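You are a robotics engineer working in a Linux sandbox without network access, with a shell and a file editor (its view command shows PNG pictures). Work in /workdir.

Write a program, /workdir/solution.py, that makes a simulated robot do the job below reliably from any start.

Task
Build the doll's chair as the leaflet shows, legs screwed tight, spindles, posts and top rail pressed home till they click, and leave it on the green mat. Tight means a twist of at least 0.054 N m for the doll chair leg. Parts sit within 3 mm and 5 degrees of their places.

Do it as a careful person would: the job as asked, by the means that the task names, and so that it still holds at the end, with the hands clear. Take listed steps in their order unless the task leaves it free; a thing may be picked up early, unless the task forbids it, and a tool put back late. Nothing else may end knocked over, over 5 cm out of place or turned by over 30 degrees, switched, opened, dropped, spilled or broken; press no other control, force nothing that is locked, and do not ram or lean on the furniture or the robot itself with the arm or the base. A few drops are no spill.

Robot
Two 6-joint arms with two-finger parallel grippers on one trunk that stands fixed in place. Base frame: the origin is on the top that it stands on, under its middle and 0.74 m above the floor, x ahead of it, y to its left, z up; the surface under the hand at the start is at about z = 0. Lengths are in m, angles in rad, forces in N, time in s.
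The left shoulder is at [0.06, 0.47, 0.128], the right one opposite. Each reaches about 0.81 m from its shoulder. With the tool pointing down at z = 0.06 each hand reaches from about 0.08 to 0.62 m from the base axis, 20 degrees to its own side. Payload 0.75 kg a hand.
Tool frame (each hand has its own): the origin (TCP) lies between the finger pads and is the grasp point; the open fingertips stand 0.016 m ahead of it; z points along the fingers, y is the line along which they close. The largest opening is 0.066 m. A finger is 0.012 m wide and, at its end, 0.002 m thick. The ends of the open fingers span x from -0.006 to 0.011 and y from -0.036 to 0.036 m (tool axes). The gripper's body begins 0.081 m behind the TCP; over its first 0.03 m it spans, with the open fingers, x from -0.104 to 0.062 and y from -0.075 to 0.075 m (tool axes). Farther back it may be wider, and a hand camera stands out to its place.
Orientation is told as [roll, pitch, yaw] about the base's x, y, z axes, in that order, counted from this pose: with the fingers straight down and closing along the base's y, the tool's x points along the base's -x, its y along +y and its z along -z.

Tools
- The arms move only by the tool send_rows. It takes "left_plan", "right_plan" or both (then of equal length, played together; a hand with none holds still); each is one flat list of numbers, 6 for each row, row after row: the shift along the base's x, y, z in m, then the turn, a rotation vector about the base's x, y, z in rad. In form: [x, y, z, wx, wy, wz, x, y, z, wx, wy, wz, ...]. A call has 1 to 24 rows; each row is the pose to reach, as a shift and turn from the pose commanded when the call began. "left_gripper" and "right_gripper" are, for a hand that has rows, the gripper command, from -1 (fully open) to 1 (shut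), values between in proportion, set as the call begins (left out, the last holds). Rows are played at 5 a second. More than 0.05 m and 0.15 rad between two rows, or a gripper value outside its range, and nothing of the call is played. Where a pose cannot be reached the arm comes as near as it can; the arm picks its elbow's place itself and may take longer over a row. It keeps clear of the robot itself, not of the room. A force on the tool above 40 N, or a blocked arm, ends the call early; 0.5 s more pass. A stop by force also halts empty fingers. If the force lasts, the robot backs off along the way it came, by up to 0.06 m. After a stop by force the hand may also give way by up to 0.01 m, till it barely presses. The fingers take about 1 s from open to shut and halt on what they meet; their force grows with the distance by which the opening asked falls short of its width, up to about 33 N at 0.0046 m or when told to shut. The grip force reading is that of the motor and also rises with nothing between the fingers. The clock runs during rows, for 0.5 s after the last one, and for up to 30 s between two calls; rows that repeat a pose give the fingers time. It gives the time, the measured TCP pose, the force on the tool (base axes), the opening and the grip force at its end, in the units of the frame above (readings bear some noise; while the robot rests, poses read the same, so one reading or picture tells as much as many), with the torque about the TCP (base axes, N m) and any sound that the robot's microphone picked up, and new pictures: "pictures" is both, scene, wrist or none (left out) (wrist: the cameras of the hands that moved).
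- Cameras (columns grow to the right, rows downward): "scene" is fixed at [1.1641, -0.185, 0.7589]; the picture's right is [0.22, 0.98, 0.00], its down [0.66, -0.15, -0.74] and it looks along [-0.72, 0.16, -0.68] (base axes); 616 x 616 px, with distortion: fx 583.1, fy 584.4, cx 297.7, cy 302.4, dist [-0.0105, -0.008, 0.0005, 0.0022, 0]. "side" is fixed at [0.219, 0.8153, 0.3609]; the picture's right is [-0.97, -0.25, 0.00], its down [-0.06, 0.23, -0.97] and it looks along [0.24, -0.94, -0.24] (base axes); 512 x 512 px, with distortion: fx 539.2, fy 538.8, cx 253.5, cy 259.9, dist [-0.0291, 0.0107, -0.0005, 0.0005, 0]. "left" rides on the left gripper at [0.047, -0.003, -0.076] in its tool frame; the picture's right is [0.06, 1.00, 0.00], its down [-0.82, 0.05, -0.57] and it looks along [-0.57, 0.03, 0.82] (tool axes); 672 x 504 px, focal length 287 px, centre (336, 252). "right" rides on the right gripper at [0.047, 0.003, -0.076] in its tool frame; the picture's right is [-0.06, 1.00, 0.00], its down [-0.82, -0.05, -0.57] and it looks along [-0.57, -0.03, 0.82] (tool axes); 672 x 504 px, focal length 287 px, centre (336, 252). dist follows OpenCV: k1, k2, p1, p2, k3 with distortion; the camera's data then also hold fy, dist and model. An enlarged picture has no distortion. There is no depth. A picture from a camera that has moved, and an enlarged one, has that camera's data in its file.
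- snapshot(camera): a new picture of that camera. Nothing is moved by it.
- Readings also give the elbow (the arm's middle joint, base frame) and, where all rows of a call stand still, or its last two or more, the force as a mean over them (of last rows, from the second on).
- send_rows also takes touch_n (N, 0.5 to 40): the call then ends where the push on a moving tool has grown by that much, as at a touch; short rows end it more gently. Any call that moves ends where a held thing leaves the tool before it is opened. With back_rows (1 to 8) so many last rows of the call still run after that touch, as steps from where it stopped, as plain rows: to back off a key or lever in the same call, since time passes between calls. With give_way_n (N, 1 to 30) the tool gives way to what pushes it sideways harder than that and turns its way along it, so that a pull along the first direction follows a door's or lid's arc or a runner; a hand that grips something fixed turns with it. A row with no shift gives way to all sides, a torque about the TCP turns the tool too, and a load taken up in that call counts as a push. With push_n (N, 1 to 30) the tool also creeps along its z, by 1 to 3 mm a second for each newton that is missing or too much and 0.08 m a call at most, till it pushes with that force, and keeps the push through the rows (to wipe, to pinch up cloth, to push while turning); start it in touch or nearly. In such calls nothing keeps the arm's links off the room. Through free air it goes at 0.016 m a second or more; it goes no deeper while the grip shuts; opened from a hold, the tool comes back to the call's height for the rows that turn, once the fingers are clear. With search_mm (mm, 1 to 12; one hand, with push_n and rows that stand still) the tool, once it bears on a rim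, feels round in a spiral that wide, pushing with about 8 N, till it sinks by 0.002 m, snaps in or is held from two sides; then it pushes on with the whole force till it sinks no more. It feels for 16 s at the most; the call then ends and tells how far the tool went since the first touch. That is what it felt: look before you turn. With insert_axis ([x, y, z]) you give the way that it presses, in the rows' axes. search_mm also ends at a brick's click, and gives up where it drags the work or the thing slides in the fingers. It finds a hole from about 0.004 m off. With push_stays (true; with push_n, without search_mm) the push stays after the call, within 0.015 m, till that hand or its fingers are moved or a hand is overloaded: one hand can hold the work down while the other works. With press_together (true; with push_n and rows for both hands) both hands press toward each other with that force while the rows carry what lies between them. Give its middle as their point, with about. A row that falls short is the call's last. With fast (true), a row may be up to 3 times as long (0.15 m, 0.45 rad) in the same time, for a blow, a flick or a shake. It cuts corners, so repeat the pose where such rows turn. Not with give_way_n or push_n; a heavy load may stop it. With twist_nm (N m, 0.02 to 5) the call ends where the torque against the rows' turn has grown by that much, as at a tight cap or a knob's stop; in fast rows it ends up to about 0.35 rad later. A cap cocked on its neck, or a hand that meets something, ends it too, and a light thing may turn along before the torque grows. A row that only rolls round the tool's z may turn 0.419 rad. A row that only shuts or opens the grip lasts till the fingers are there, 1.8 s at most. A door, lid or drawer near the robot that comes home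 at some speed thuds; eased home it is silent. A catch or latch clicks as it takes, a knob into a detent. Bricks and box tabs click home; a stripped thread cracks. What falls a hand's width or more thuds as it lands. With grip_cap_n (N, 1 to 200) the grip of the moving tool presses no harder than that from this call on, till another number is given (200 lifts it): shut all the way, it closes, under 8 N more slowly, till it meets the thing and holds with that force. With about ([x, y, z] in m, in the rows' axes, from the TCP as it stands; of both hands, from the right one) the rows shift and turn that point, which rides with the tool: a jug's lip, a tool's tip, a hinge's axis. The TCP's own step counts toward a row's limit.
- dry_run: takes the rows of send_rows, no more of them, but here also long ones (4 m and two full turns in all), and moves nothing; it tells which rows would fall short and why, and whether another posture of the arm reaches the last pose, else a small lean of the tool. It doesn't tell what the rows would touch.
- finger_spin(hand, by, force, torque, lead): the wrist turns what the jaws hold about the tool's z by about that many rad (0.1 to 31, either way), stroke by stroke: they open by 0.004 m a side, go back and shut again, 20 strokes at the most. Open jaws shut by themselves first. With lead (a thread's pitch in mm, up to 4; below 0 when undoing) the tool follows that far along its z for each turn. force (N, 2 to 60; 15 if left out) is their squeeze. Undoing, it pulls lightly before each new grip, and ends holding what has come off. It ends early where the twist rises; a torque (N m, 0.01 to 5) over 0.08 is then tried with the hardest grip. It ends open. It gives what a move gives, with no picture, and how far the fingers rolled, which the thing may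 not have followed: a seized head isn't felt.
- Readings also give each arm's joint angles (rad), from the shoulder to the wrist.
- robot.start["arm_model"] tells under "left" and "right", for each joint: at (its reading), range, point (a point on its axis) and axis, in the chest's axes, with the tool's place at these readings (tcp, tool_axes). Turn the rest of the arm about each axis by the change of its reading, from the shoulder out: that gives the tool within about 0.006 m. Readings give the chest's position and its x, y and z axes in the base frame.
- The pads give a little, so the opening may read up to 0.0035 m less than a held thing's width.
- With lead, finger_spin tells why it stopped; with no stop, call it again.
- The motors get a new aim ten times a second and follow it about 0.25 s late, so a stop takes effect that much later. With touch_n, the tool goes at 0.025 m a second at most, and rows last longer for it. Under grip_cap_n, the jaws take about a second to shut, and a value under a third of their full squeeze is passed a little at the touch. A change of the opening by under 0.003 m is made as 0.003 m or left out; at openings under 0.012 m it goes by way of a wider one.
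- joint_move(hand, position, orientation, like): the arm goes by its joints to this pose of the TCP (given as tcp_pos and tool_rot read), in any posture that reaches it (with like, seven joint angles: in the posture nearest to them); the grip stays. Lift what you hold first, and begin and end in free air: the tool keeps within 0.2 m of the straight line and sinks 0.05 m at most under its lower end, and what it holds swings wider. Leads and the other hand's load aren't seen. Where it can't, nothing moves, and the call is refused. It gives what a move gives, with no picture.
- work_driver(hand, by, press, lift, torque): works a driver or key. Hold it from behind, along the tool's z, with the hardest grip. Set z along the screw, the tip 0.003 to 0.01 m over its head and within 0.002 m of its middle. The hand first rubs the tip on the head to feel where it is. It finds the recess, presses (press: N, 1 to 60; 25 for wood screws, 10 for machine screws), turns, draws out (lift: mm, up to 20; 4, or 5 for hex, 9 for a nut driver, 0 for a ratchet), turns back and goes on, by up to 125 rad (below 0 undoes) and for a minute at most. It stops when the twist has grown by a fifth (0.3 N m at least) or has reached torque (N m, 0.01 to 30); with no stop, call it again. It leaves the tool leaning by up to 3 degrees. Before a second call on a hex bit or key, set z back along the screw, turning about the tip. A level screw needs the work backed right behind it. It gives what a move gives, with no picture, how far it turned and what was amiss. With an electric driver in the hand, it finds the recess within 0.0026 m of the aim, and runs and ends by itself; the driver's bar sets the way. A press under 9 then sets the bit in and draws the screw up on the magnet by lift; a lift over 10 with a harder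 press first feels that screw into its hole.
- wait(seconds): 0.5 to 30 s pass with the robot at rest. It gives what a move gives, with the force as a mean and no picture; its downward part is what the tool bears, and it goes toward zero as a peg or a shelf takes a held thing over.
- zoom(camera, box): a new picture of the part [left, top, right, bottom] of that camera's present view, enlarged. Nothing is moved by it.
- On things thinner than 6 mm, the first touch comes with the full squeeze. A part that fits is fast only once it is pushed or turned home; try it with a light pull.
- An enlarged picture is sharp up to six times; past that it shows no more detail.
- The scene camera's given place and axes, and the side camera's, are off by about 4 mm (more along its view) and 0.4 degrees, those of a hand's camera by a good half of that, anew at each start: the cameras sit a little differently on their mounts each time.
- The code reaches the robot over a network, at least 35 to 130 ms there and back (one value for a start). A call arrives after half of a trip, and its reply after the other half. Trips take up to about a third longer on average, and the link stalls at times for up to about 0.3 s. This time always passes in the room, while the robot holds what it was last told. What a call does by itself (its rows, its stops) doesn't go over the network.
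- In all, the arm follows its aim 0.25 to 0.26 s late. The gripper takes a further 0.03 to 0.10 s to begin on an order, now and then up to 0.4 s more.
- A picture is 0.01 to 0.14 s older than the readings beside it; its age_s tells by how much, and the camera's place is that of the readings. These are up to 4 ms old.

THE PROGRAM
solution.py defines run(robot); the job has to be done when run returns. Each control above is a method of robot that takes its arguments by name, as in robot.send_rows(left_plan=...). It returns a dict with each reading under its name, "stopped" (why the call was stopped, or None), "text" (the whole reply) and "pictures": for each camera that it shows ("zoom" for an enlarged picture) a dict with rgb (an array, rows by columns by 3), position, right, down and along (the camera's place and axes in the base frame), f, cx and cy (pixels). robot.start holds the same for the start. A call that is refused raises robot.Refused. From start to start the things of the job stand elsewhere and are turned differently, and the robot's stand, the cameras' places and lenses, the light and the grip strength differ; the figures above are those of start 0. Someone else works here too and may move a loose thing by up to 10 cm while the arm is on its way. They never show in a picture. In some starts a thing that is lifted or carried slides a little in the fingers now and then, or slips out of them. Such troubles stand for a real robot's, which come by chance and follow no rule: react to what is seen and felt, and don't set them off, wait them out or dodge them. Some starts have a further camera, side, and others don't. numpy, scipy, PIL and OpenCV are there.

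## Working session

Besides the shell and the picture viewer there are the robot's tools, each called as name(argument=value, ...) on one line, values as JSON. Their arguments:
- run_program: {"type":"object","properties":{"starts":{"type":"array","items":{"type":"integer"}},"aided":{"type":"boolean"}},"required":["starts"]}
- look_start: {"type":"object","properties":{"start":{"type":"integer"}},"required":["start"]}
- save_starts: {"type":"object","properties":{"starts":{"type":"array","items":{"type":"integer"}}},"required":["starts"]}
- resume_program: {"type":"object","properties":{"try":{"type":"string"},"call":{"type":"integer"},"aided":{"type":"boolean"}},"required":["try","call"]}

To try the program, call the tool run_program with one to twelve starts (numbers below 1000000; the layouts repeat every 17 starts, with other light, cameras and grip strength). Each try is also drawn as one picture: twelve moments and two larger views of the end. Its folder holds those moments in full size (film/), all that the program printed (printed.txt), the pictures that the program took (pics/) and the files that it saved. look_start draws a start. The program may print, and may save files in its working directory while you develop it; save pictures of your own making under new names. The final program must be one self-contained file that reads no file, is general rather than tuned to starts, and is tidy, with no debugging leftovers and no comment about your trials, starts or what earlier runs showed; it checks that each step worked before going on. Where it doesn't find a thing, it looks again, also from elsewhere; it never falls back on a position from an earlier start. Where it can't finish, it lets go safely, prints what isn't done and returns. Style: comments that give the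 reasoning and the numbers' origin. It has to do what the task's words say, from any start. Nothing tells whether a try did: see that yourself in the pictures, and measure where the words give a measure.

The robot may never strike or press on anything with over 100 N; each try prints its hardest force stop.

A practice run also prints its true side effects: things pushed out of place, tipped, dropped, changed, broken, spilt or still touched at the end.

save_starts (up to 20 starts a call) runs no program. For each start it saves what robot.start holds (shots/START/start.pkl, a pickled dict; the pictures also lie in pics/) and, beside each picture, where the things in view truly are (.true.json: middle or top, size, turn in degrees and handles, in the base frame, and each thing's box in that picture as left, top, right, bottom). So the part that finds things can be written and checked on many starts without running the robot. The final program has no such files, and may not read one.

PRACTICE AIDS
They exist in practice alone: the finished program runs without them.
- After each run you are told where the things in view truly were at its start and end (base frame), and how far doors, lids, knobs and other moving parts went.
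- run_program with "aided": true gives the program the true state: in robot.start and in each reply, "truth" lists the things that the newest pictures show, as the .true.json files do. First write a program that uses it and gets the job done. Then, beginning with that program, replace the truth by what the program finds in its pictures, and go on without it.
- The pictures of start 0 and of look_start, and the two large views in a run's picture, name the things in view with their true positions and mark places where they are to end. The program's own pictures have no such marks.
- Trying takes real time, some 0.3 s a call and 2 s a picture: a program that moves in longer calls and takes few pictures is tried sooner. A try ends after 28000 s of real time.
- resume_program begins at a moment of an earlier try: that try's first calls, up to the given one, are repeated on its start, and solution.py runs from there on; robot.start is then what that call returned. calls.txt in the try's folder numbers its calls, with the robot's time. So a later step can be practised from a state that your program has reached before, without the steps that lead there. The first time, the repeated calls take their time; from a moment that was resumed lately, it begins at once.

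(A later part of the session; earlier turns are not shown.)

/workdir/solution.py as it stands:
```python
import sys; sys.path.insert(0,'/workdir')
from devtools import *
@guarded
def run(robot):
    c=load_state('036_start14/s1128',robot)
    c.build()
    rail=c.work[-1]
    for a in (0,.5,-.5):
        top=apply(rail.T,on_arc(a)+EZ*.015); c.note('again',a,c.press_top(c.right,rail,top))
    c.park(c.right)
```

```bash
cd /workdir; ls; wc -l src/*.py; cat build.py; cat e1.py
```

```text
__pycache__
build.py
cam.py
devtools.py
e1.py
e2.py
e3.py
ed.py
kin.py
lib.py
mont.py
old
pics
plot.py
runs
shots
solution.py
src
start0
t1.py
t2.py
t3.py
t4.py
t5.py
topview.py
view
   139 src/a_geom.py
   115 src/b_arm.py
   261 src/c_move.py
   142 src/d_view.py
   154 src/e_fit.py
   192 src/f_parts.py
    70 src/g_survey.py
   185 src/i_cell.py
   159 src/i_find.py
   300 src/j_skills.py
   127 src/j_work.py
   475 src/k_job.py
  2319 total
import sys,glob
files=sorted(glob.glob('/workdir/src/[a-y]_*.py'))
extra=sys.argv[1:]
txt=''.join(open(f).read() for f in files+extra)
open('/workdir/solution.py','w').write(txt)
open('/workdir/lib.py','w').write(''.join(open(f).read() for f in files))
import sys; sys.path.insert(0,'/workdir')
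from devtools import *
@guarded
def run(robot):
    Job(robot).build()
```

```bash
cd /workdir; cat src/a_geom.py src/b_arm.py src/c_move.py
```

```text
import collections
import copy
import functools
import itertools

import cv2
import numpy as np
from scipy.optimize import least_squares
from scipy.spatial.transform import Rotation

EX, EY, EZ = np.eye(3)
DOWN = np.diag([-1.0, 1.0, -1.0])  # tool axes at roll = pitch = yaw = 0


class Trouble(Exception):
    """A step could not be done or did not pass its check."""


# ---------------------------------------------------------------- geometry

def unit(v):
    v = np.asarray(v, float)
    return v / np.maximum(np.linalg.norm(v, axis=-1, keepdims=True), 1e-12)


def norm(v):
    return float(np.linalg.norm(v))


def wrap(angle):
    return (angle + np.pi) % (2 * np.pi) - np.pi


def rot(vector):
    return cv2.Rodrigues(np.array(vector, float).reshape(3))[0]


def rotvec(matrix):
    return Rotation.from_matrix(matrix).as_rotvec()


def pose(position=(0, 0, 0), axes=None):
    T = np.zeros(np.shape(position)[:-1] + (4, 4)) + np.eye(4)
    T[..., :3, 3] = position
    if axes is not None:
        T[..., :3, :3] = axes
    return T


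def inv(T):
    return pose(-T[:3, :3].T @ T[:3, 3], T[:3, :3].T)


def apply(T, points):
    return np.asarray(points, float) @ T[:3, :3].T + T[:3, 3]


def shifted(T, shift):
    return pose(T[:3, 3] + shift, T[:3, :3])


def turned(T, vector, about):
    """T turned by a rotation vector about a point, both in base axes."""
    R = rot(vector)
    return pose(about + R @ (T[:3, 3] - about), R @ T[:3, :3])


def difference(A, B):
    """Shift and turn (base axes) that lead from pose B to pose A."""
    return np.r_[A[:3, 3] - B[:3, 3], rotvec(A[:3, :3] @ B[:3, :3].T)]


def stepped(T, step):
    return pose(T[:3, 3] + step[:3], rot(step[3:]) @ T[:3, :3])


def between(a, b):
    """Rotation vector of the shortest turn from direction a to direction b."""
    axis = np.cross(a, b)
    return unit(axis) * np.arctan2(norm(axis), np.dot(a, b))


def heading(v):
    return float(np.arctan2(v[1], v[0]))


def level(angle):
    return np.array([np.cos(angle), np.sin(angle), 0.0])


def tool_axes(towards, tilt=0.0, roll=0.0):
    """Fingers leaning by tilt from straight down to the heading; they close level at roll 0."""
    return rot(EZ * towards) @ rot(-EY * tilt) @ DOWN @ rot(EZ * roll)


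def turns(angles, axis):
    """Stack of rotation matrices about base axis 1 (y) or 2 (z)."""
    i, j = (2, 0) if axis == 1 else (0, 1)
    R = np.zeros(np.shape(angles) + (3, 3))
    R[..., axis, axis] = 1
    R[..., i, i] = R[..., j, j] = np.cos(angles)
    R[..., j, i] = np.sin(angles)
    R[..., i, j] = -np.sin(angles)
    return R


# ---------------------------------------------------------------- obstacles
# Each obstacle is a function from points (..., 3) to their distance from it.

def capsule(a, b, radius):
    a, b = np.array(a, float), np.array(b, float)

    def distance(p):
        t = np.clip((p - a) @ (b - a) / max(np.dot(b - a, b - a), 1e-12), 0, 1)
        return np.linalg.norm(p - a - t[..., None] * (b - a), axis=-1) - radius
    return distance


def block(T, size):
    back, half = inv(T), np.array(size) / 2

    def distance(p):
        d = np.abs(apply(back, p)) - half
        return np.linalg.norm(np.maximum(d, 0), axis=-1) + np.minimum(d.max(-1), 0)
    return distance


def balls(rows):
    centres, radii = rows[:, :3], rows[:, 3]

    def distance(p):
        square = (p * p).sum(-1)[..., None] - 2 * p @ centres.T + (centres * centres).sum(-1)
        return (np.sqrt(np.maximum(square, 0)) - radii).min(-1)
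    return distance


def beads(a, b, radius, count):
    """Rows of x, y, z, radius along a line."""
    return np.c_[np.linspace(a, b, count), np.full(count, radius)]


# ---------------------------------------------------------------- the arms

JOINTS = [0, 1, 3, 4, 5, 6]  # the third of the seven readings is a dummy
ELBOW_OFFSET = 0.0596        # the elbow stands this far ahead of the upper arm's line


# Balls that fill the links and the hand, each in its own frame; the outlines are from side views.
UPPER_ARM = np.vstack([beads((0, 0, 0.1), (0, 0, 0.25), 0.031, 9), [(0.03, 0, 0.295, 0.048), (0.06, 0, 0.3, 0.033)]])
FOREARM = np.vstack([beads((0, 0, 0.03), (0, 0, 0.15), 0.026, 6), beads((0, 0, 0.18), (0, 0, 0.27), 0.036, 4)])
PALM = np.vstack([beads((0, -0.056, -0.093), (0, 0.056, -0.093), 0.028, 5),          # finger rail
                  beads((0, 0, -0.125), (0, 0, -0.2), 0.036, 3),                     # wrist
                  beads((-0.09, -0.008, -0.117), (-0.09, 0.008, -0.117), 0.033, 2),  # block on a stalk
                  [(-0.048, 0, -0.12, 0.018), (0.047, 0, -0.08, 0.016)]])            # stalk, camera
FINGERTIP = 0.016


def finger_balls(opening):
    sections = ((0.011, 0.003, 0.002, 0.003), (0.0, 0.006, 0.005, 0.005), (-0.014, 0.01, 0.01, 0.008),
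                (-0.032, 0.013, 0.016, 0.012), (-0.056, 0.013, 0.017, 0.013))
    return np.array([(i * x, j * (opening / 2 + out), z, radius)
                     for z, x, out, radius in sections for i in (-1, 1) for j in (-1, 1)])


@functools.cache
def finger_skin(opening):
    """Points on the two wedges, close enough together that no rod passes between them."""
    points = []
    for back in np.arange(0, 0.07, 0.005):
        half, thick = min(0.006 + 0.34 * back, 0.025), min(0.002 + 0.49 * back, 0.027)
        across, out = (np.linspace(0, 1, int(size / 0.006) + 2) for size in (2 * half, thick))
        rim = [(u, v) for u in across for v in out if u in (0, 1) or v in (0, 1)]
        points += [(half * (2 * u - 1), j * (opening / 2 + thick * v), FINGERTIP - back) for u, v in rim for j in (-1, 1)]
    return np.array(points)


class Kinematics:
    """Closed-form model of one arm. Joint vectors are [heading, shoulder, elbow, forearm roll,
    wrist pitch, wrist roll], the left arm's mirrored readings turned to the right arm's signs."""

    def __init__(self, start, side):
        model = start["arm_model"][side]
        points = np.array(model["point"]) + start["chest position"]
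        self.signs = np.array([-1, 1, 1, -1, 1, -1]) if side == "left" else np.ones(6)
        self.shoulder, self.stand, self.zeros = points[1], np.eye(3), np.zeros(6)
        self.upper = norm(points[3] - points[1])
        self.fore = norm(points[5] - points[3])
        self.hand = norm(np.add(model["tcp"], start["chest position"]) - points[5])
        self.bend = np.arcsin(ELBOW_OFFSET / self.upper)
        limits = np.sort(np.array(model["range"])[JOINTS] * self.signs[:, None], axis=1)
        self.low, self.high = limits[:, 0] + 0.06, limits[:, 1] - 0.06
        # Nearly stretched, the elbow has to swing widely for a millimetre of reach.
        self.low[2] = self.bend + 0.22
        self.low[4] = 0.2  # a straight wrist is singular

    def frames(self, q):
        """Axes of the upper arm, forearm and tool and places of elbow, wrist and TCP."""
        q = np.asarray(q, float) + self.zeros
        waist = self.stand @ turns(q[..., 0], 2)
        upper = waist @ turns(q[..., 1], 1)
        fore = waist @ turns(q[..., 1] + q[..., 2], 1)
        tool = fore @ turns(q[..., 3], 2) @ turns(q[..., 4], 1) @ turns(q[..., 5], 2)
        elbow = self.shoulder + upper @ (self.upper * np.array([np.sin(self.bend), 0, np.cos(self.bend)]))
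        wrist = elbow + self.fore * fore[..., 2]
        return upper, fore, tool, elbow, wrist, wrist + self.hand * tool[..., 2]

    def forward(self, q):
        _, _, tool, _, _, tcp = self.frames(q)
        return pose(tcp, tool)

    def jacobian(self, q, point):
        """Shift of a point that rides with the tool, and the tool's turn, for each joint (6 x 6)."""
        upper, fore, tool, elbow, wrist, _ = self.frames(q)
        pitch = fore @ turns(q[3] + self.zeros[3], 2)
        axes = np.array([self.stand[:, 2], upper[:, 1], fore[:, 1], fore[:, 2], pitch[:, 1], tool[:, 2]])
        levers = point - np.array([self.shoulder, self.shoulder, elbow, wrist, wrist, wrist])
        return np.c_[np.cross(axes, levers), axes].T

    def solutions(self, T):
        """Both wrist postures (elbow up) for a tool pose, limits not checked."""
        wrist = (T[:3, 3] - self.hand * T[:3, 2] - self.shoulder) @ self.stand
        reach = norm(wrist)
        cosine = (reach ** 2 - self.upper ** 2 - self.fore ** 2) / (2 * self.upper * self.fore)
        if abs(cosine) > 1:
            return []
        fold = np.arccos(cosine)
        lean = np.arccos(wrist[2] / reach) - np.arctan2(self.fore * np.sin(fold), self.upper + self.fore * cosine)
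        arm = [heading(wrist), lean - self.bend, fold + self.bend]
        W = (self.stand @ turns(arm[0], 2) @ turns(lean + fold, 1)).T @ T[:3, :3]
        roll, spin = np.arctan2(W[1, 2], W[0, 2]), np.arctan2(W[2, 1], -W[2, 0])
        pitch = np.arccos(np.clip(W[2, 2], -1, 1))
        return [wrap(np.array(arm + hand) - self.zeros)
                for hand in ([roll, pitch, spin], [roll + np.pi, -pitch, spin + np.pi])]

    def inverse(self, T, near):
        """The posture for a tool pose that continues from near, or None."""
        found = self.solutions(T)
        return min(found, key=lambda q: norm(q - near)) if found else None

    def room(self, q):
        """How far the joints are from their limits."""
        return min(np.min(q - self.low), np.min(self.high - q))

    def posture(self, T):
        """The working posture (wrist bent down) for a tool pose, or None."""
        found = self.solutions(T)
        return found[0] if found and self.room(found[0]) > 0 else None

    def body(self, q, tool_balls):
        """Centres (..., n, 3) and radii (n) of balls that fill the arm and its hand."""
        upper, fore, tool, elbow, _, tcp = self.frames(q)
        links = ((upper, self.shoulder, UPPER_ARM), (fore, elbow, FOREARM), (tool, tcp, tool_balls))
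        centres = [np.asarray(at)[..., None, :] + b[:, :3] @ np.swapaxes(R, -1, -2) for R, at, b in links]
        return np.concatenate(centres, axis=-2), np.concatenate([b[:, 3] for _, _, b in links])


STICKY = np.array([0, 1, 1, 0, 0, 0], bool)  # shoulder and elbow have a wide friction band
STIFFNESS = np.array([150, 300, 300, 55, 55, 10])  # N m / rad, from pressing on the table


class Arm(Kinematics):
    """One arm with its camera. Its poses are the true ones, as far as they are calibrated;
    self.motors is the model by which the robot reads and commands."""

    # Spread of the errors: joint zeros, the foot's place and lean, the camera's place and axes.
    SPREAD = np.r_[0.015, 0.01, 0.01, [0.05] * 3, [0.005] * 3, [0.008] * 2, [0.002] * 3, [0.003] * 3]

    def __init__(self, cell, side):
        start = cell.robot.start
        super().__init__(start, side)
        self.cell, self.name, self.motors = cell, side, Kinematics(start, side)
        self.read(start)
        self.given_mount = inv(self.motors.forward(self.q)) @ camera_pose(start["pictures"][side])
        self.correct(np.zeros(len(self.SPREAD)))
        self.lens = Picture(start["pictures"][side], self)
        self.aim = self.q             # commanded joints
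        self.way = np.ones(6)         # the way each joint last moved
        self.bias = np.zeros((2, 6))  # lag beyond the model's, moving down and up
        self.unloaded = self.bias
        self.grasp = 0.0              # the opening with which it took its load

    def correct(self, errors):
        self.errors = errors
        self.zeros, self.shoulder = errors[:6], self.motors.shoulder + errors[6:9]
        self.stand = rot([errors[9], errors[10], 0])
        self.mount = self.given_mount @ stepped(np.eye(4), errors[11:])

    def stance(self, given):
        """The posture in which a picture with that given camera pose was taken."""
        q = self.motors.inverse(given @ inv(self.given_mount), self.q)
        return self.q if q is None or np.abs(q - self.q).max() > 0.03 else q

    def camera(self, q=None):
        return self.forward(self.q if q is None else q) @ self.mount

    def read(self, reply):
        side = self.name
        if side + "_tcp_pos" not in reply:
            return
        axes = Rotation.from_euler("xyz", reply[side + "_tool_rot"]).as_matrix() @ DOWN
        coarse = np.array(reply[side + "_joint angles"])[JOINTS] * self.signs
        fine = self.motors.inverse(pose(reply[side + "_tcp_pos"], axes), coarse)
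        # The joint readings come in steps of 1.5 mrad; the tool's pose is read more finely.
        self.q = fine if fine is not None and np.abs(fine - coarse).max() < 0.03 else coarse
        self.opening = reply[side + "_gripper_width"]
        self.squeeze = reply[side + "_grasp_force"]
        self.force = np.array(reply[side + "_contact_force"])
        self.twist = float(np.dot(reply[side + "_wrist_torque"], axes[:, 2]))

    @property
    def T(self):
        return self.forward(self.q)

    @property
    def hand_balls(self):
        """Balls of the hand and of what it holds (tool frame)."""
        back = inv(self.T)
        load = [part.balls(back @ part.T) for part in self.cell.parts if part.rides_with(self)]
        return np.vstack([PALM, finger_balls(self.opening)] + load)

    def lag(self, q, way):
        """How far the joints rest from their aim: they sag under gravity, and friction holds them
        back by a band that grows with the load (figures from moving each joint to and fro)."""
        _, fore, tool, _, wrist, _ = self.frames(q)
        reach = norm((wrist - self.shoulder)[:2])
        hand = -self.jacobian(q, wrist + tool[:, 2])[2, 3:5]
        sag = np.r_[0, 0.038 * reach, 0.009 * norm(fore[:2, 2]), 0.01 * hand, 0]
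        band = np.r_[0.001, 0.028 * reach, 0.007, 0, 0, 0]
        return sag - band * way + self.bias[(way > 0).astype(int), range(6)]

    def swing(self, q):
        """Go by the joints; this also fixes the commanded pose anew."""
        T = self.motors.forward(q)
        like = np.insert(q * self.signs, 2, 0.0)
        self.cell.call("joint_move", hand=self.name, position=T[:3, 3].tolist(), like=like.tolist(),
                       orientation=Rotation.from_matrix(T[:3, :3] @ DOWN).as_euler("xyz").tolist())
        self.aim = np.array(q)

    def command(self, aims, **options):
        """Send commanded postures as rows, 24 to a call, with more between those too far apart."""
        rows = [self.aim]
        for aim in aims:
            step = difference(self.motors.forward(aim), self.motors.forward(rows[-1]))
            count = int(max(norm(step[:3]) / 0.045, norm(step[3:]) / 0.135)) + 1
            rows += list(np.linspace(rows[-1], aim, count + 1)[1:])
        for first in range(1, len(rows), 24):
            start, part = self.motors.forward(self.aim), rows[first:first + 24]
            plan = np.concatenate([difference(self.motors.forward(q), start) for q in part])
            reply = self.send(plan, part[-1], **options)
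        return reply

    def send(self, plan, aim, **options):
        reply = self.cell.call("send_rows", **{self.name + "_plan": plan.tolist()}, **options)
        self.aim = self.q if reply["stopped"] else aim  # a stop makes the measured pose the commanded one
        if reply["stopped"]:
            raise Trouble(f"the {self.name} arm {reply['stopped']}")
        return reply

    def follow(self, postures, free=True, **options):
        """Pass through postures, commanding ahead of them by the lag that each joint will have.
        After a move through free air the lag that is left improves the model."""
        aims, last = [], self.q
        for q in postures:
            moved = np.abs(q - last) > 0.0007
            self.way = np.where(moved, np.sign(q - last), self.way)
            last = np.where(moved, q, last)
            aims.append(q - self.lag(q, self.way))
        if free:
            # The robot ignores steps under about 1 mm and 5 mrad. A last step that stays inside
            # the shoulder's friction band moves nothing, but makes it take up the exact aim.
            aims += [aims[-1] - [0, 0.008 * self.way[1], 0, 0, 0, 0], aims[-1]]
        reply = self.command(aims, **options)
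        if free:
            left = self.q - self.aim - self.lag(self.q, self.way)
            self.bias[(self.way > 0).astype(int), range(6)] += left * STICKY
            self.bias += left * [0.6, 0, 0, 0.4, 0.4, 0.4]  # these scatter by 2 mrad: average them
        return reply

    def settle(self, T, point=(0, 0, 0), tolerance=0.0006, tries=12):
        """Correct until a point of the tool frame is where the pose T has it; gives the level miss."""
        for attempt in range(tries + 1):
            at = apply(self.T, point)
            miss = np.r_[apply(T, point) - at, difference(T, self.T)[3:]]
            near = abs(miss[2]) < 2 * tolerance and norm(miss[3:]) < 0.012
            if attempt == tries or near and norm(miss[:2]) < tolerance:
                return norm(miss[:2])
            # The last bit is left to the joints that do not stick.
            used = ~STICKY if near and norm(miss[:2]) < 0.002 else np.ones(6, bool)
            weights = np.array([1, 1, 0.3, 0.04, 0.04, 0.04])
            step = np.linalg.lstsq(self.jacobian(self.q, at) * used * weights[:, None], miss * weights, rcond=1e-4)[0]
            self.follow([self.q + step])

    def relax(self):
        """Aim at the middle of the friction bands: from their edges the joints creep by up to 10 mm."""
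        middle = (self.lag(self.q, np.ones(6)) + self.lag(self.q, -np.ones(6))) / 2
        self.command([np.where(STICKY, self.q - middle, self.aim)])

    def jaws(self, opening, force=200):
        """Options of a move that opens the fingers to a width, or shuts them (0) with a force."""
        return {self.name + "_gripper": float(np.clip(1 - opening / 0.033, -1, 1)), "grip_cap_n": force}

    def grip(self, opening, force=200, rows=4):
        return self.command([self.aim] * rows, **self.jaws(opening, force))

    def take(self, part, force):
        """Shut the fingers on a part."""
        self.relax()
        self.grip(0, force, 6)
        self.grasp, self.unloaded = self.opening, self.bias.copy()
        if abs(self.opening - part.width) > 0.004:
            raise Trouble(f"the fingers missed the {part.name}")

    def holds(self):
        return abs(self.opening - self.grasp) < 0.004

    def lean(self, point, force):
        """Change of the aim at which the springy joints push with a force at a point."""
        return self.jacobian(self.q, point)[:3].T @ force / STIFFNESS

    def roll(self, angle):
        """Turn the wrist's last joint alone, which may go 0.419 rad a row."""
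        count, axis = int(abs(angle) / 0.41) + 1, self.motors.forward(self.aim)[:3, 2]
        plan = np.concatenate([np.r_[0, 0, 0, axis * angle * (i + 1) / count] for i in range(count)])
        self.send(plan, self.aim + np.eye(6)[5] * angle)

    def spaced(self, corners, speed=1.0):
        """Postures along a path through corners, eased at both ends and inside a row's limits."""
        fine = np.vstack([np.linspace(a, b, 20, endpoint=False) for a, b in zip(corners, corners[1:])] + [corners[-1]])
        _, _, tool, _, _, tcp = self.frames(fine)
        cost = np.max([np.linalg.norm(np.diff(tcp, axis=0), axis=1) / 0.03,
                       np.linalg.norm(np.diff(tool, axis=0), axis=(1, 2)) / np.sqrt(2) / 0.095,
                       np.abs(np.diff(fine, axis=0)).max(1) / 0.12], axis=0)
        run = np.r_[0, np.cumsum(cost + 1e-9)]
        t = np.linspace(0, 1, int(np.ceil(run[-1] / speed)) + 1)[1:]
        at = (t - 0.45 * np.sin(2 * np.pi * t) / (2 * np.pi)) * run[-1]
        return list(np.stack([np.interp(at, run, fine[:, j]) for j in range(6)], axis=1))

    def straight(self, A, B, near, step=0.005):
        """Postures on the straight way from pose A (left out) to pose B, or None if out of reach."""
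        gap, postures = difference(B, A), []
        count = int(max(norm(gap[:3]), 0.2 * norm(gap[3:])) / step) + 1
        for share in np.linspace(0, 1, count + 1)[1:]:
            q = self.inverse(stepped(A, share * gap), near)
            if q is None or self.room(q) < -0.05 or np.abs(q - near).max() > 0.5:
                return None
            postures.append(q)
            near = q
        return postures

    def glide(self, poses, step=0.005, **options):
        """Go straight to a tool pose, or through several, by that step a row."""
        postures, last = [self.q], self.T
        for T in np.reshape(poses, (-1, 4, 4)):
            more, last = self.straight(last, T, postures[-1], step), T
            if more is None:
                raise Trouble(f"the {self.name} arm cannot reach that far")
            postures += more
        return self.follow(postures[1:], **options)

    def clearance(self, q, obstacles, hand):
        """Least gap between the obstacles and the arm at postures q (..., 6), with those hand balls."""
        centres, radii = self.body(q, hand)
        return np.min([(distance(centres) - radii).min(-1) for distance in obstacles], axis=0)

    def balls(self, q=None):
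        return np.column_stack(self.body(self.q if q is None else q, self.hand_balls))

    def rate(self, poses, obstacles, opening):
        """How well the arm can take tool poses in turn: 1 with ample room, 0 or less if not at all."""
        postures = []
        for T in poses:
            postures.append(self.posture(T))
            if postures[-1] is None or np.abs(postures[-1] - postures[max(len(postures) - 2, 0)]).max() > 1:
                return -9.0
        gap = self.clearance(np.array(postures), obstacles, PALM).min() / 0.03
        if gap > 0:
            skin = np.vstack([apply(T, finger_skin(opening)) for T in poses])
            gap = min(gap, min(distance(skin).min() for distance in obstacles) / 0.008, 1)
        return gap * (0.5 + 0.5 * min(min(self.room(q) for q in postures) / 0.4, 1))

    def route(self, start, goal, obstacles, margin=0.03):
        """Corners of a joint path that keeps the margin, or near its ends as much of it as they have.
        Trees of random postures grow from both ends till they meet."""
        hand, tips, draw = self.hand_balls, np.array([start, goal]), self.cell.draw
        ends = self.clearance(tips, obstacles, hand)

        def free(a, b):
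            q = np.linspace(a, b, int(np.abs(b - a).max() / 0.03) + 3)
            away = np.abs(q[:, None] - tips).max(-1)
            needed = np.minimum(margin, (ends - 0.002 + 1.3 * margin * away).min(-1))
            return all(np.all(self.clearance(q[part], obstacles, hand) >= needed[part]) for part in (slice(None, None, -6), slice(None)))

        def shortened(path):
            skip = next(i for i in range(len(path) - 1, 0, -1) if i == 1 or free(path[0], path[i]))
            return path[:1] + (shortened(path[skip:]) if skip < len(path) - 1 else path[-1:])

        if free(start, goal):
            return [start, goal]
        trees = [[[start]], [[goal]]]
        for spread in np.linspace(0.15, 1.0, 900):
            fewest = min(trees, key=len)
            via = (start + (goal - start) * draw.uniform(-0.1, 1.1, 6) + 0.5 * spread * draw.normal(size=6) if draw.random() < 0.6
                   else fewest[draw.integers(len(fewest))][-1] + 0.15 * draw.normal(size=6))
            via, joined = np.clip(via, self.low, self.high), []
            for tree in trees if free(via, via) else ():
                for path in sorted(tree, key=lambda path: norm(path[-1] - via) + 0.2 * len(path))[:3]:
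                    if free(path[-1], via):
                        tree.append(path + [via])
                        joined.append(tree[-1])
                        break
            if len(joined) == 2:
                return shortened(joined[0] + joined[1][-2::-1])
        if margin < 0.012:
            raise Trouble(f"no free way for the {self.name} arm")
        return self.route(start, goal, obstacles, margin / 2)
```

```bash
cd /workdir; cat src/d_view.py src/e_fit.py src/f_parts.py
```

```text
# ---------------------------------------------------------------- pictures

def camera_pose(data):
    u, _, vt = np.linalg.svd(np.array([data["right"], data["down"], data["along"]], float).T)
    return pose(data["position"], u @ vt)


class FixedCamera:
    SPREAD = np.r_[0.004, 0.004, 0.008, [0.007] * 3]  # of its place and axes, as given

    def __init__(self, start, name):
        self.name, self.given = name, camera_pose(start["pictures"][name])
        self.correct(np.zeros(6))
        self.lens = Picture(start["pictures"][name], self)

    def correct(self, errors):
        self.errors = errors

    def stance(self, given):
        return None

    def camera(self, q=None):
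        return self.given @ stepped(np.eye(4), self.errors)


class Picture:
    def __init__(self, data, owner):
        self.rgb = np.asarray(data["rgb"])[..., :3].astype(np.float32)
        self.owner, self.stance = owner, owner.stance(camera_pose(data))
        self.T = owner.camera(self.stance)
        self.focal = np.array([data["f"], data.get("fy", data["f"])])
        self.centre = np.array([data["cx"], data["cy"]]) - 0.5  # array indices count from a pixel's middle
        self.dist = np.array(data.get("dist", np.zeros(5)), float)
        self.size = np.array(self.rgb.shape[1::-1])
        self.blockers = np.zeros((0, 4))  # balls of the arms, which hide what is behind them

    def shade(self):
        """Logarithm of the colours: an edge then reads alike in light and in shadow."""
        return np.log(cv2.GaussianBlur(self.rgb, (0, 0), 1.0) + 40)

    @property
    def eye(self):
        return self.T[:3, 3]

    def placed(self, T):
        """The same picture with its camera at another pose."""
        other = copy.copy(self)
        other.T = T
        return other

    def tinted(self, mix):
        """The same picture in one mix of its colours, if there is one."""
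        other = copy.copy(self)
        if mix is not None:
            other.rgb = np.maximum(self.rgb @ np.float32([mix] * 3).T, 0)
            other.__dict__.pop("shade", None)
        return other

    def distort(self, flat):
        k1, k2, p1, p2, k3 = self.dist
        x, y = flat[..., 0], flat[..., 1]
        r = np.minimum(x * x + y * y, 1.5)
        gain = 1 + r * (k1 + r * (k2 + r * k3))
        return np.stack([x * gain + 2 * p1 * x * y + p2 * (r + 2 * x * x),
                         y * gain + 2 * p2 * x * y + p1 * (r + 2 * y * y)], axis=-1)

    def project(self, points):
        seen = apply(inv(self.T), points)
        flat = seen[..., :2] / np.maximum(seen[..., 2:], 1e-4)
        return (self.distort(flat) if self.dist.any() else flat) * self.focal + self.centre

    def rays(self, pixels):
        flat = wanted = (np.asarray(pixels, float) - self.centre) / self.focal
        for _ in range(4):
            flat = flat + wanted - self.distort(flat)
        return unit(np.concatenate([flat, np.ones_like(flat[..., :1])], axis=-1)) @ self.T[:3, :3].T

    def at_height(self, pixels, z):
        rays = self.rays(pixels)
        return self.eye + rays * ((z - self.eye[2]) / rays[..., 2:])

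    def inside(self, pixels, margin=2):
        return np.all((pixels > margin) & (pixels < self.size - 1 - margin), axis=-1)

    def pixel(self, point):
        """Width of a pixel at that point."""
        return apply(inv(self.T), point)[..., 2] / self.focal[0]


def sample(image, pixels):
    pixels = np.asarray(pixels, np.float32)
    flat = pixels.reshape(pixels.shape[0], -1, 2)
    found = cv2.remap(image, flat, None, cv2.INTER_LINEAR, borderMode=cv2.BORDER_REPLICATE)
    return found.reshape(pixels.shape[:-1] + image.shape[2:])


def peaks(score, least, apart):
    """Row and column of local maxima, the best first."""
    top = cv2.dilate(score, np.ones((2 * apart + 1,) * 2, np.uint8))
    found = np.argwhere((score >= top) & (score > least))
    return found[np.argsort(-score[tuple(found.T)])]


def find_discs(picture, plane, extent, radius):
    """Middles of round patches that are lighter and warmer than the dark paint around them, on the
    xy plane of a pose. The picture is first redrawn as seen square to that plane."""
    warm = picture.rgb @ np.float32([1, 1, -0.9])
    warm = np.log(cv2.GaussianBlur(np.maximum(warm, 0), (0, 0), 0.8) + 25)
    cell = radius / 10
    ticks = np.arange(-extent, extent, cell)
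    grid = np.stack([*np.meshgrid(ticks, ticks), np.zeros((len(ticks),) * 2)], axis=-1)
    flat = cv2.GaussianBlur(sample(warm, picture.project(apply(plane, grid))), (0, 0), 0.8)
    slope = np.stack(np.gradient(flat)[::-1], axis=-1)
    slope /= np.linalg.norm(slope, axis=-1, keepdims=True) + 0.02
    offsets = np.stack(np.meshgrid(*[np.arange(-14.0, 15)] * 2), axis=-1)
    rim = np.exp(-0.5 * (np.linalg.norm(offsets, axis=-1) - 10) ** 2)
    kernel = -unit(offsets) * (rim / rim.sum())[..., None]
    score = sum(cv2.filter2D(slope[..., i], -1, kernel[..., i]) for i in (0, 1))
    spokes = np.array([level(a) for a in np.linspace(0, 2 * np.pi, 48, endpoint=False)])
    along = radius * np.linspace(0.78, 1.3, 27)
    found = []
    for row, column in peaks(score, 0.3, 12)[:16]:
        middle = grid[row, column]
        for _ in range(2):
            pixels = picture.project(apply(plane, middle + spokes[:, None] * along[:, None]))
            fall = np.maximum(-np.diff(sample(np.exp(warm), pixels), axis=1), 0)
            fall = np.maximum(fall - 0.5 * fall.max(1, keepdims=True), 0) + 1e-9
            edge = fall @ (along[1:] + along[:-1]) / 2 / fall.sum(1)
            # Until the camera is calibrated the redrawn disc is an ellipse.
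            terms = np.c_[spokes[:, :2], np.ones(48), spokes[:, 0] * spokes[:, 1], spokes[:, 0] ** 2 - 0.5]
            weight = np.ones(48)
            for _ in range(6):
                fit = np.linalg.lstsq(terms * weight[:, None], edge * weight, rcond=None)[0]
                miss = np.abs(edge - terms @ fit) / max(0.02 * radius, 0.3 * picture.pixel(plane[:3, 3]))
                weight = 1 / (1 + miss ** 2)
            middle = middle + np.r_[fit[:2], 0]
        if np.mean(miss < 1.5) > 0.7 and picture.inside(pixels).all():
            found.append(apply(plane, middle))
    return np.reshape(found, (-1, 3))


# ---------------------------------------------------------------- outline fitting
# A shape is a list of convex solids, each its corner points and its tone (-1 dark, 1 light).

def outline(picture, solids, count=220):
    """Points on the outline of solids, their outward normals in the picture and their tones."""
    hulls = []
    for corners, _ in solids:
        pixels = picture.project(corners)
        order = cv2.convexHull(pixels.astype(np.float32), returnPoints=False)[:, 0]
        sides = np.roll(pixels[order], -1, axis=0) - pixels[order]
        hulls.append((corners[order], pixels[order], unit(sides[:, ::-1] * [1, -1]), np.linalg.norm(sides, axis=1)))
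    spacing = max(sum(hull[3].sum() for hull in hulls) / count, 2.0)
    depths = [np.linalg.norm(corners - picture.eye, axis=1).max() for corners, _ in solids]
    found = []
    for i, (corners, _, normals, lengths) in enumerate(hulls):
        run = np.r_[0, np.cumsum(lengths)]
        at = np.arange(spacing / 2, run[-1], spacing)
        side = np.searchsorted(run, at) - 1
        share = ((at - run[side]) / lengths[side])[:, None]
        points = corners[side] * (1 - share) + np.roll(corners, -1, axis=0)[side] * share
        pixels = picture.project(points)
        seen = np.ones(len(at), bool)
        for j, (_, rim, outward, _) in enumerate(hulls):
            if j != i and (solids[j][1] == solids[i][1] or depths[j] < depths[i]):
                seen &= (((pixels + normals[side])[:, None] - rim) * outward).sum(-1).max(1) > 0
        found.append(np.c_[points, normals[side], np.full(len(at), solids[i][1])][seen])
    found = np.vstack(found)
    return found[:, :3], found[:, 3:5], found[:, 5]


def in_sight(eye, points, blockers):
    """Which points no ball (rows of x, y, z, radius) hides from the eye."""
    centres, radii = blockers[:, :3] - eye, blockers[:, 3]
    outside = np.linalg.norm(centres, axis=1) > radii + 0.004  # a hand's camera sits inside its own ball
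    centres, radii = centres[outside], radii[outside]
    along = np.clip(unit(points - eye) @ centres.T, 0, np.linalg.norm(points - eye, axis=1)[:, None])
    square = (centres * centres).sum(1) - 2 * along * (unit(points - eye) @ centres.T) + along ** 2
    return np.all(square > radii ** 2, axis=1)


def edges_across(picture, pixels, normals, tones, reach, keep=5):
    """Offsets (pixels) and strengths (0 to 1) of the clearest edges along each normal."""
    steps = np.arange(-reach - 1.0, reach + 2)
    shade = sample(picture.shade, pixels[:, None] + normals[:, None] * steps[:, None])
    slope = shade[:, 2:] - shade[:, :-2]
    size = np.linalg.norm(slope, axis=2) / np.sqrt(3)
    before, here, after = size[:, :-2], size[:, 1:-1], size[:, 2:]
    # A dark part is mostly darker than its ground, but gloss can turn that round.
    expected = slope[:, 1:-1].sum(2) * tones[:, None] < 0
    strength = (here >= before) * (here > after) * here ** 2 / (here ** 2 + 0.1 ** 2) * np.where(expected, 1, 0.4)
    offsets = steps[2:-2] + np.clip(0.5 * (after - before) / np.maximum(2 * here - before - after, 1e-6), -1, 1)
    best = np.argsort(-strength, axis=1)[:, :keep]
    return np.take_along_axis(offsets, best, 1), np.take_along_axis(strength, best, 1)


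def freedoms(T, shifts=(), spins=(), about=None):
    """Columns of shift and turn by which a pose may be off: one standard deviation each."""
    lever = T[:3, 3] - (T[:3, 3] if about is None else about)
    return np.array([np.r_[s, 0, 0, 0] for s in shifts] + [np.r_[np.cross(w, lever), w] for w in spins]).T


def sliding(T, shift, turn):
    return freedoms(T, [EX * shift, EY * shift], [EZ * turn])


def fit_shape(shape, T, free, pictures):
    """The pose near T at which the shape's outline lies best on the edges of the pictures, and for
    each picture that shows it the share of the outline that found an edge."""
    draw, x = np.random.default_rng(0), np.zeros(free.shape[1])
    for stage in range(3):
        now = stepped(T, free @ x)
        solids, parts = [(apply(now, corners), tone) for corners, tone in shape], []
        for index, picture in enumerate(pictures):
            found = outline(picture, solids)
            seen = picture.inside(picture.project(found[0])) & in_sight(picture.eye, found[0], picture.blockers)
            points, normals, tones = (column[seen] for column in found)
            if len(points) < 12:
                continue
            pixels = picture.project(points)
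            moves = free[:3].T[:, None] + np.cross(free[3:].T[:, None], points - now[:3, 3])
            slopes = ((picture.project(points + 0.01 * moves) - pixels) * normals).sum(-1).T * 100
            spread = np.linalg.norm(slopes, axis=1).max()
            reach = int(6 + (2.5, 0.4, 0)[stage] * spread)
            parts.append((slopes, *edges_across(picture, pixels, normals, tones, reach),
                          np.full(len(points), max(1.5, (0.3, 0.08, 0)[stage] * spread)), np.full(len(points), index)))
        if not parts:
            return T, np.zeros(1)
        slopes, offsets, strengths, widths, source = (np.concatenate(column) for column in zip(*parts))

        def support(trials, width):
            gaps = offsets - ((trials - x) @ slopes.T)[..., None]
            return strengths * np.exp(-0.5 * (gaps / width[:, None]) ** 2)

        def best(trials, width, count):
            score = support(trials, width).max(-1).sum(-1) - 0.5 * (trials ** 2).sum(1)
            return trials[np.argsort(-score)[:count]]

        trials = x + (1.1, 0.15, 0)[stage] * draw.normal(size=((900, 100, 1)[stage], len(x)))
        trials = best(np.vstack([x, trials]), widths, 14)
        for share in np.linspace(0, 1, 10):
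            width = widths ** (1 - share) * 0.8 ** share
            weights = support(trials, width)
            weights *= weights == weights.max(-1, keepdims=True)
            weights /= width[:, None] ** 2
            normal = np.einsum("ni,tn,nj->tij", slopes, weights.sum(-1), slopes, optimize=True) + np.eye(len(x))
            trials = x + np.linalg.solve(normal, ((weights * offsets).sum(-1) @ slopes - x)[..., None])[..., 0]
        trials = best(trials, np.full(len(widths), 1.2), 1)
        hits = support(trials, np.full(len(widths), 2.0))[0].max(-1)
        x = trials[0]
    return stepped(T, free @ x), np.array([hits[source == i].mean() for i in np.unique(source)])


def edge_maps(picture, slack):
    """For 16 directions, how clear an edge lies within slack pixels across which it gets lighter that
    way. Clutter has edges of all directions and scores nothing, like what is hidden or outside."""
    slope = np.stack(np.gradient(picture.shade.mean(2))[::-1], axis=-1)
    size = np.linalg.norm(slope, axis=-1) + 1e-6
    disc, maps = cv2.getStructuringElement(cv2.MORPH_ELLIPSE, (2 * int(slack) + 1,) * 2), []
    for angle in np.arange(16) * np.pi / 8:
        clear = size ** 2 / (size ** 2 + 0.07 ** 2) * np.maximum(slope @ level(angle)[:2] / size, 0) ** 8
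        maps.append(cv2.GaussianBlur(cv2.dilate(clear.astype(np.float32), disc), (0, 0), 0.5 * slack))
    seen = np.pad(np.ones(size.shape, np.uint8)[1:-1, 1:-1], 1)
    for ball in picture.blockers[picture.pixel(picture.blockers[:, :3]) * picture.focal[0] > 0.1]:
        middle = np.clip(picture.project(ball[:3]), -1e4, 1e4).round().astype(int).tolist()
        cv2.circle(seen, middle, int(ball[3] / picture.pixel(ball[:3]) + slack), 0, -1)
    return (maps - np.mean(maps, axis=0)) * seen


def search(picture, shape, rests, middle, reach, step, count=6):
    """The likeliest poses of a shape that lies within reach of a point in one of some resting poses,
    at any yaw. Its outline changes slowly with the place, so it is made once for a tile of places."""
    maps, found = edge_maps(picture, max(0.6 * step / picture.pixel(middle), 1)), []
    tiles = int(np.ceil(reach / 0.16))

    def grid(ticks):
        return np.array([(x, y, 0) for x in ticks for y in ticks])

    shifts = grid(np.arange(-reach / tiles, reach / tiles, step))
    for rest, tile in itertools.product(rests, grid(np.arange(1 - tiles, tiles, 2) * reach / tiles)):
        width = max(np.linalg.norm((corners @ rest[:3, :3].T)[:, :2], axis=1).max() for corners, _ in shape)
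        for yaw in np.linspace(0, 2 * np.pi, int(4 * width / step) + 1, endpoint=False):
            T = pose(np.r_[middle[:2], rest[2, 3]] + tile, rot(EZ * yaw) @ rest[:3, :3])
            points, normals, tones = outline(picture, [(apply(T, corners), tone) for corners, tone in shape], 64)
            ways = np.round(np.arctan2(*(-normals.T * tones)[::-1]) * 8 / np.pi).astype(int) % 16
            pixels = np.clip(picture.project(points + shifts[:, None]) + 0.5, 0, picture.size - 1).astype(int)
            score = maps[ways, pixels[..., 1], pixels[..., 0]].mean(1)
            found += [(score[i], shifted(T, shifts[i])) for i in np.argsort(-score)[:2]]
    best = []
    for score, T in sorted(found, key=lambda f: -f[0]):
        if len(best) < count and all(norm(difference(T, other) * [1, 1, 1, 0.05, 0.05, 0.05]) > 0.02 for other in best):
            best.append(T)
    return best


# ---------------------------------------------------------------- the parts
# All sizes were measured in calibrated close-ups of the kit.

MAT_TOP = 0.005
SEAT_SIZE = np.array([0.1632, 0.139, 0.022])
# Seat frame: origin in its middle, y to the back, z up when the chair stands.
INSERTS = np.array([[0.058, -0.048, -0.011], [-0.058, -0.048, -0.011], [0.052, 0.04, -0.011], [-0.052, 0.04, -0.011]])
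INSERT_RADIUS = 0.007
HOLES = np.array([(x, 55 - 19 * (x / 64) ** 2, 11) for x in (-64, -42, -21, 0, 21, 42, 64)]) / 1000
HOLE_RADIUS = 0.0055  # of the mouths: 5 mm for a spindle, 6 mm for a post
ARC_RADIUS, ARC_ANGLE = 0.1186, 0.637  # the rail's middle line: its radius and half its angle
FLIPPED = rot(EX * np.pi)
ROUND = np.radians(np.arange(0, 360, 10))


def ring(radius, z, count=20):
    return np.array([radius * level(a) + z * EZ for a in np.linspace(0, 2 * np.pi, count, endpoint=False)])


def lathed(profile, tone):
    """A convex solid from pairs of height and radius in mm."""
    return np.vstack([ring(radius, z) for z, radius in profile]) / 1000, tone


class Part:
    """A thing with a pose: on the table, or riding with a parent (an arm or the seat)."""
    name, shape, beads = "", [], np.zeros((0, 4))
    spins = [0.0]     # turns about its z axis that leave it the same
    rests = [pose()]  # the ways it can rest on the table
    slides = []       # moves that change its outline so little that a fit can be caught at one of them
    tint = None       # a mix of red, green and blue in which it stands out from wood
    fast = False      # screwed or clicked home
    lost = False      # known not to be at its pose
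    home = None       # its pose in the seat's frame when it is fast

    def __init__(self, T):
        self.parent, self.local = None, T

    @property
    def T(self):
        return self.local if self.parent is None else self.parent.T @ self.local

    @T.setter
    def T(self, T):
        self.local = T if self.parent is None else inv(self.parent.T) @ T

    def attach(self, parent):
        T, self.parent = self.T, parent
        self.T = T

    def rides_with(self, other):
        return self is other or self.parent is other or isinstance(self.parent, Part) and self.parent.parent is other

    def balls(self, T=None):
        return np.c_[apply(self.T if T is None else T, self.beads[:, :3]), self.beads[:, 3]]

    def corners(self):
        return apply(self.T, np.vstack([corners for corners, _ in self.shape]))

    def obstacle(self):
        return balls(self.balls())


class Rod(Part):
    """Frame: origin at the tip that goes into the seat, z along it."""
    length = shank = girth = width = 0.0  # whole length, of the tip, greatest radius, width in the grip
    spins = ROUND

    @property
    def ends(self):
        return apply(self.T, [[0, 0, 0], [0, 0, self.length]])

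    @property
    def rests(self):
        return [pose(EZ * 0.001), pose([-self.length / 2, 0, self.girth], rot(EY * np.pi / 2))]

    def obstacle(self):
        a, b = apply(self.T, [[0, 0, self.girth], [0, 0, self.length - self.girth / 2]])
        return capsule(a, b, self.girth)


class Leg(Rod):
    name, length, shank, girth, width = "leg", 0.132, 0.007, 0.0105, 0.0165
    shape = [lathed([(7, 9.7), (29, 10.5), (131.5, 8.3)], -1)]
    beads = beads((0, 0, 0.01), (0, 0, 0.124), 0.0105, 9)


TOP_TENON = lathed([(117, 3), (121, 3), (124, 1.4)], 1)


class Spindle(Rod):
    name, length, shank, girth, width = "spindle", 0.124, 0.009, 0.0054, 0.008
    shape = [lathed([(9, 4.8), (49, 5.4), (117, 4.0)], -1), TOP_TENON, lathed([(0, 2.3), (1.5, 3.5), (9, 3.5)], 1)]
    beads = beads((0, 0, 0.005), (0, 0, 0.119), 0.0055, 15)


class Post(Rod):
    name, length, shank, girth, width = "post", 0.124, 0.009, 0.0074, 0.0115
    shape = [lathed([(9, 6.6), (49, 7.4), (117, 6.0)], -1), TOP_TENON, lathed([(0, 3.3), (1.5, 4.5), (9, 4.5)], 1)]
    beads = beads((0, 0, 0.007), (0, 0, 0.117), 0.0075, 12)


def seat_rim(z, inset=0.0):
    """The seat's outline: corners rounded by 42 mm at the back and 20 mm at the front."""
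    half, points = SEAT_SIZE[:2] / 2, []
    for k, (signs, radius) in enumerate((((1, 1), 0.042), ((-1, 1), 0.042), ((-1, -1), 0.02), ((1, -1), 0.02))):
        middle = np.r_[(half - radius) * signs, z]
        points += [middle + (radius - inset) * level(a) for a in (k + np.linspace(0, 1, 9)) * np.pi / 2]
    return np.array(points)


class Seat(Part):
    name, width = "seat", SEAT_SIZE[2]
    shape = [(np.vstack([seat_rim(-0.011, 0.0015), seat_rim(-0.0095), seat_rim(0.0095), seat_rim(0.011, 0.0015)]), -1)]
    beads = np.vstack([beads((-x, y, 0), (x, y, 0), 0.012, 8)
                       for x, y in zip([0.068, 0.071, 0.071, 0.071, 0.071, 0.068, 0.05], np.linspace(-0.059, 0.059, 7))])
    rests = [pose(EZ * SEAT_SIZE[2] / 2, FLIPPED)]

    def obstacle(self):
        return block(self.T, SEAT_SIZE)


def on_arc(angle):
    return ARC_RADIUS * np.array([np.sin(angle), np.cos(angle) - 1, 0])


def rail_piece(*angles):
    pillar, tone = lathed([(-15, 8.2), (13, 8.2), (15, 6.2)], -1)
    return np.vstack([pillar + on_arc(angle) for angle in angles]), tone


class Rail(Part):
    """Frame: origin half way up at the top of its arc, which bulges toward y."""
    name, width, height, girth = "rail", 0.017, 0.03, 0.0082
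    rests = [pose(EZ * height / 2)]
    slides = [pose(on_arc(angle), rot(-EZ * angle)) for angle in (-0.12, -0.06, 0.06, 0.12)]
    shape = [rail_piece(a, a + ARC_ANGLE / 4) for a in np.arange(-4, 4) * ARC_ANGLE / 4]
    beads = np.array([np.r_[on_arc(a) + EZ * z, 0.009] for a in np.linspace(-ARC_ANGLE, ARC_ANGLE, 15) for z in (-0.007, 0.007)])


def rectangle(x, y, z):
    return np.array([(x, y, z), (-x, y, z), (-x, -y, z), (x, -y, z)])


class Tray(Part):
    """Frame: origin under its middle. A board with holes, the rack, holds rods upright in it."""
    name, width, half, floor, height = "tray", 0.005, np.array([0.125, 0.145]), 0.006, 0.016
    shape = [(np.vstack([rectangle(*half, 0), rectangle(*half, height)]), -0.5)]
    rack, slots, drawn = None, [], False

    def obstacle(self):
        back = inv(self.T)

        def distance(p):
            p = apply(back, p)
            outside = (np.abs(p[..., :2]) - self.half).max(-1)
            rim = np.maximum(np.abs(outside + self.width / 2) - self.width / 2, p[..., 2] - self.height)
            return np.min([rim, np.maximum(outside, p[..., 2] - self.floor), type(self).rack(p)], axis=0)
        return distance


class LegTray(Tray):
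    rack = block(pose([0, -0.05, 0]), [0.15, 0.125, 0.03])
    slots = [(Leg, (x, y, 0.008)) for x in (-0.045, 0.045) for y in (-0.0875, -0.0125)]


class UprightTray(Tray):
    rack = block(pose([0, -0.025, 0]), [0.2, 0.14, 0.03])
    slots = ([(Spindle, (x, -0.07, 0.007)) for x in (-0.075, -0.025, 0.025, 0.075)]
             + [(Post, (-0.06, 0.02, 0.007)), (Spindle, (0, 0.02, 0.007)), (Post, (0.06, 0.02, 0.007))])


class Mat(Part):
    name, half, floor, tint = "mat", np.array([0.11, 0.1]), MAT_TOP, (-2, 3, -1)
    shape = [(rectangle(*half, floor), 1)]

    def obstacle(self):
        return block(self.T, 2 * np.r_[self.half, self.floor])


class Leaflet(Part):
    """Frame: origin on the table. An A3 sheet that faces -y leans back on a stand."""
    name, sheet, tint = "leaflet", pose([0, -0.024, 0.1335], rot(EX * 1.0725)), (-1.2, 0, 2)
    shape = [(np.array([(x, y, z) for x in (-0.21, 0.21) for y, z in ((-0.096, 0.002), (0.056, 0.265))]), 1)]
    beads = np.c_[apply(sheet, [(x, y, -0.01) for x in np.linspace(-0.19, 0.19, 11) for y in np.linspace(-0.12, 0.125, 8)]),
                  np.full(88, 0.026)]

    def obstacle(self):
        pieces = block(self.T @ self.sheet, [0.42, 0.297, 0.002]), block(self.T @ pose([0, 0.03, 0.06]), [0.42, 0.13, 0.12])
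        return lambda p: np.minimum(pieces[0](p), pieces[1](p))
```

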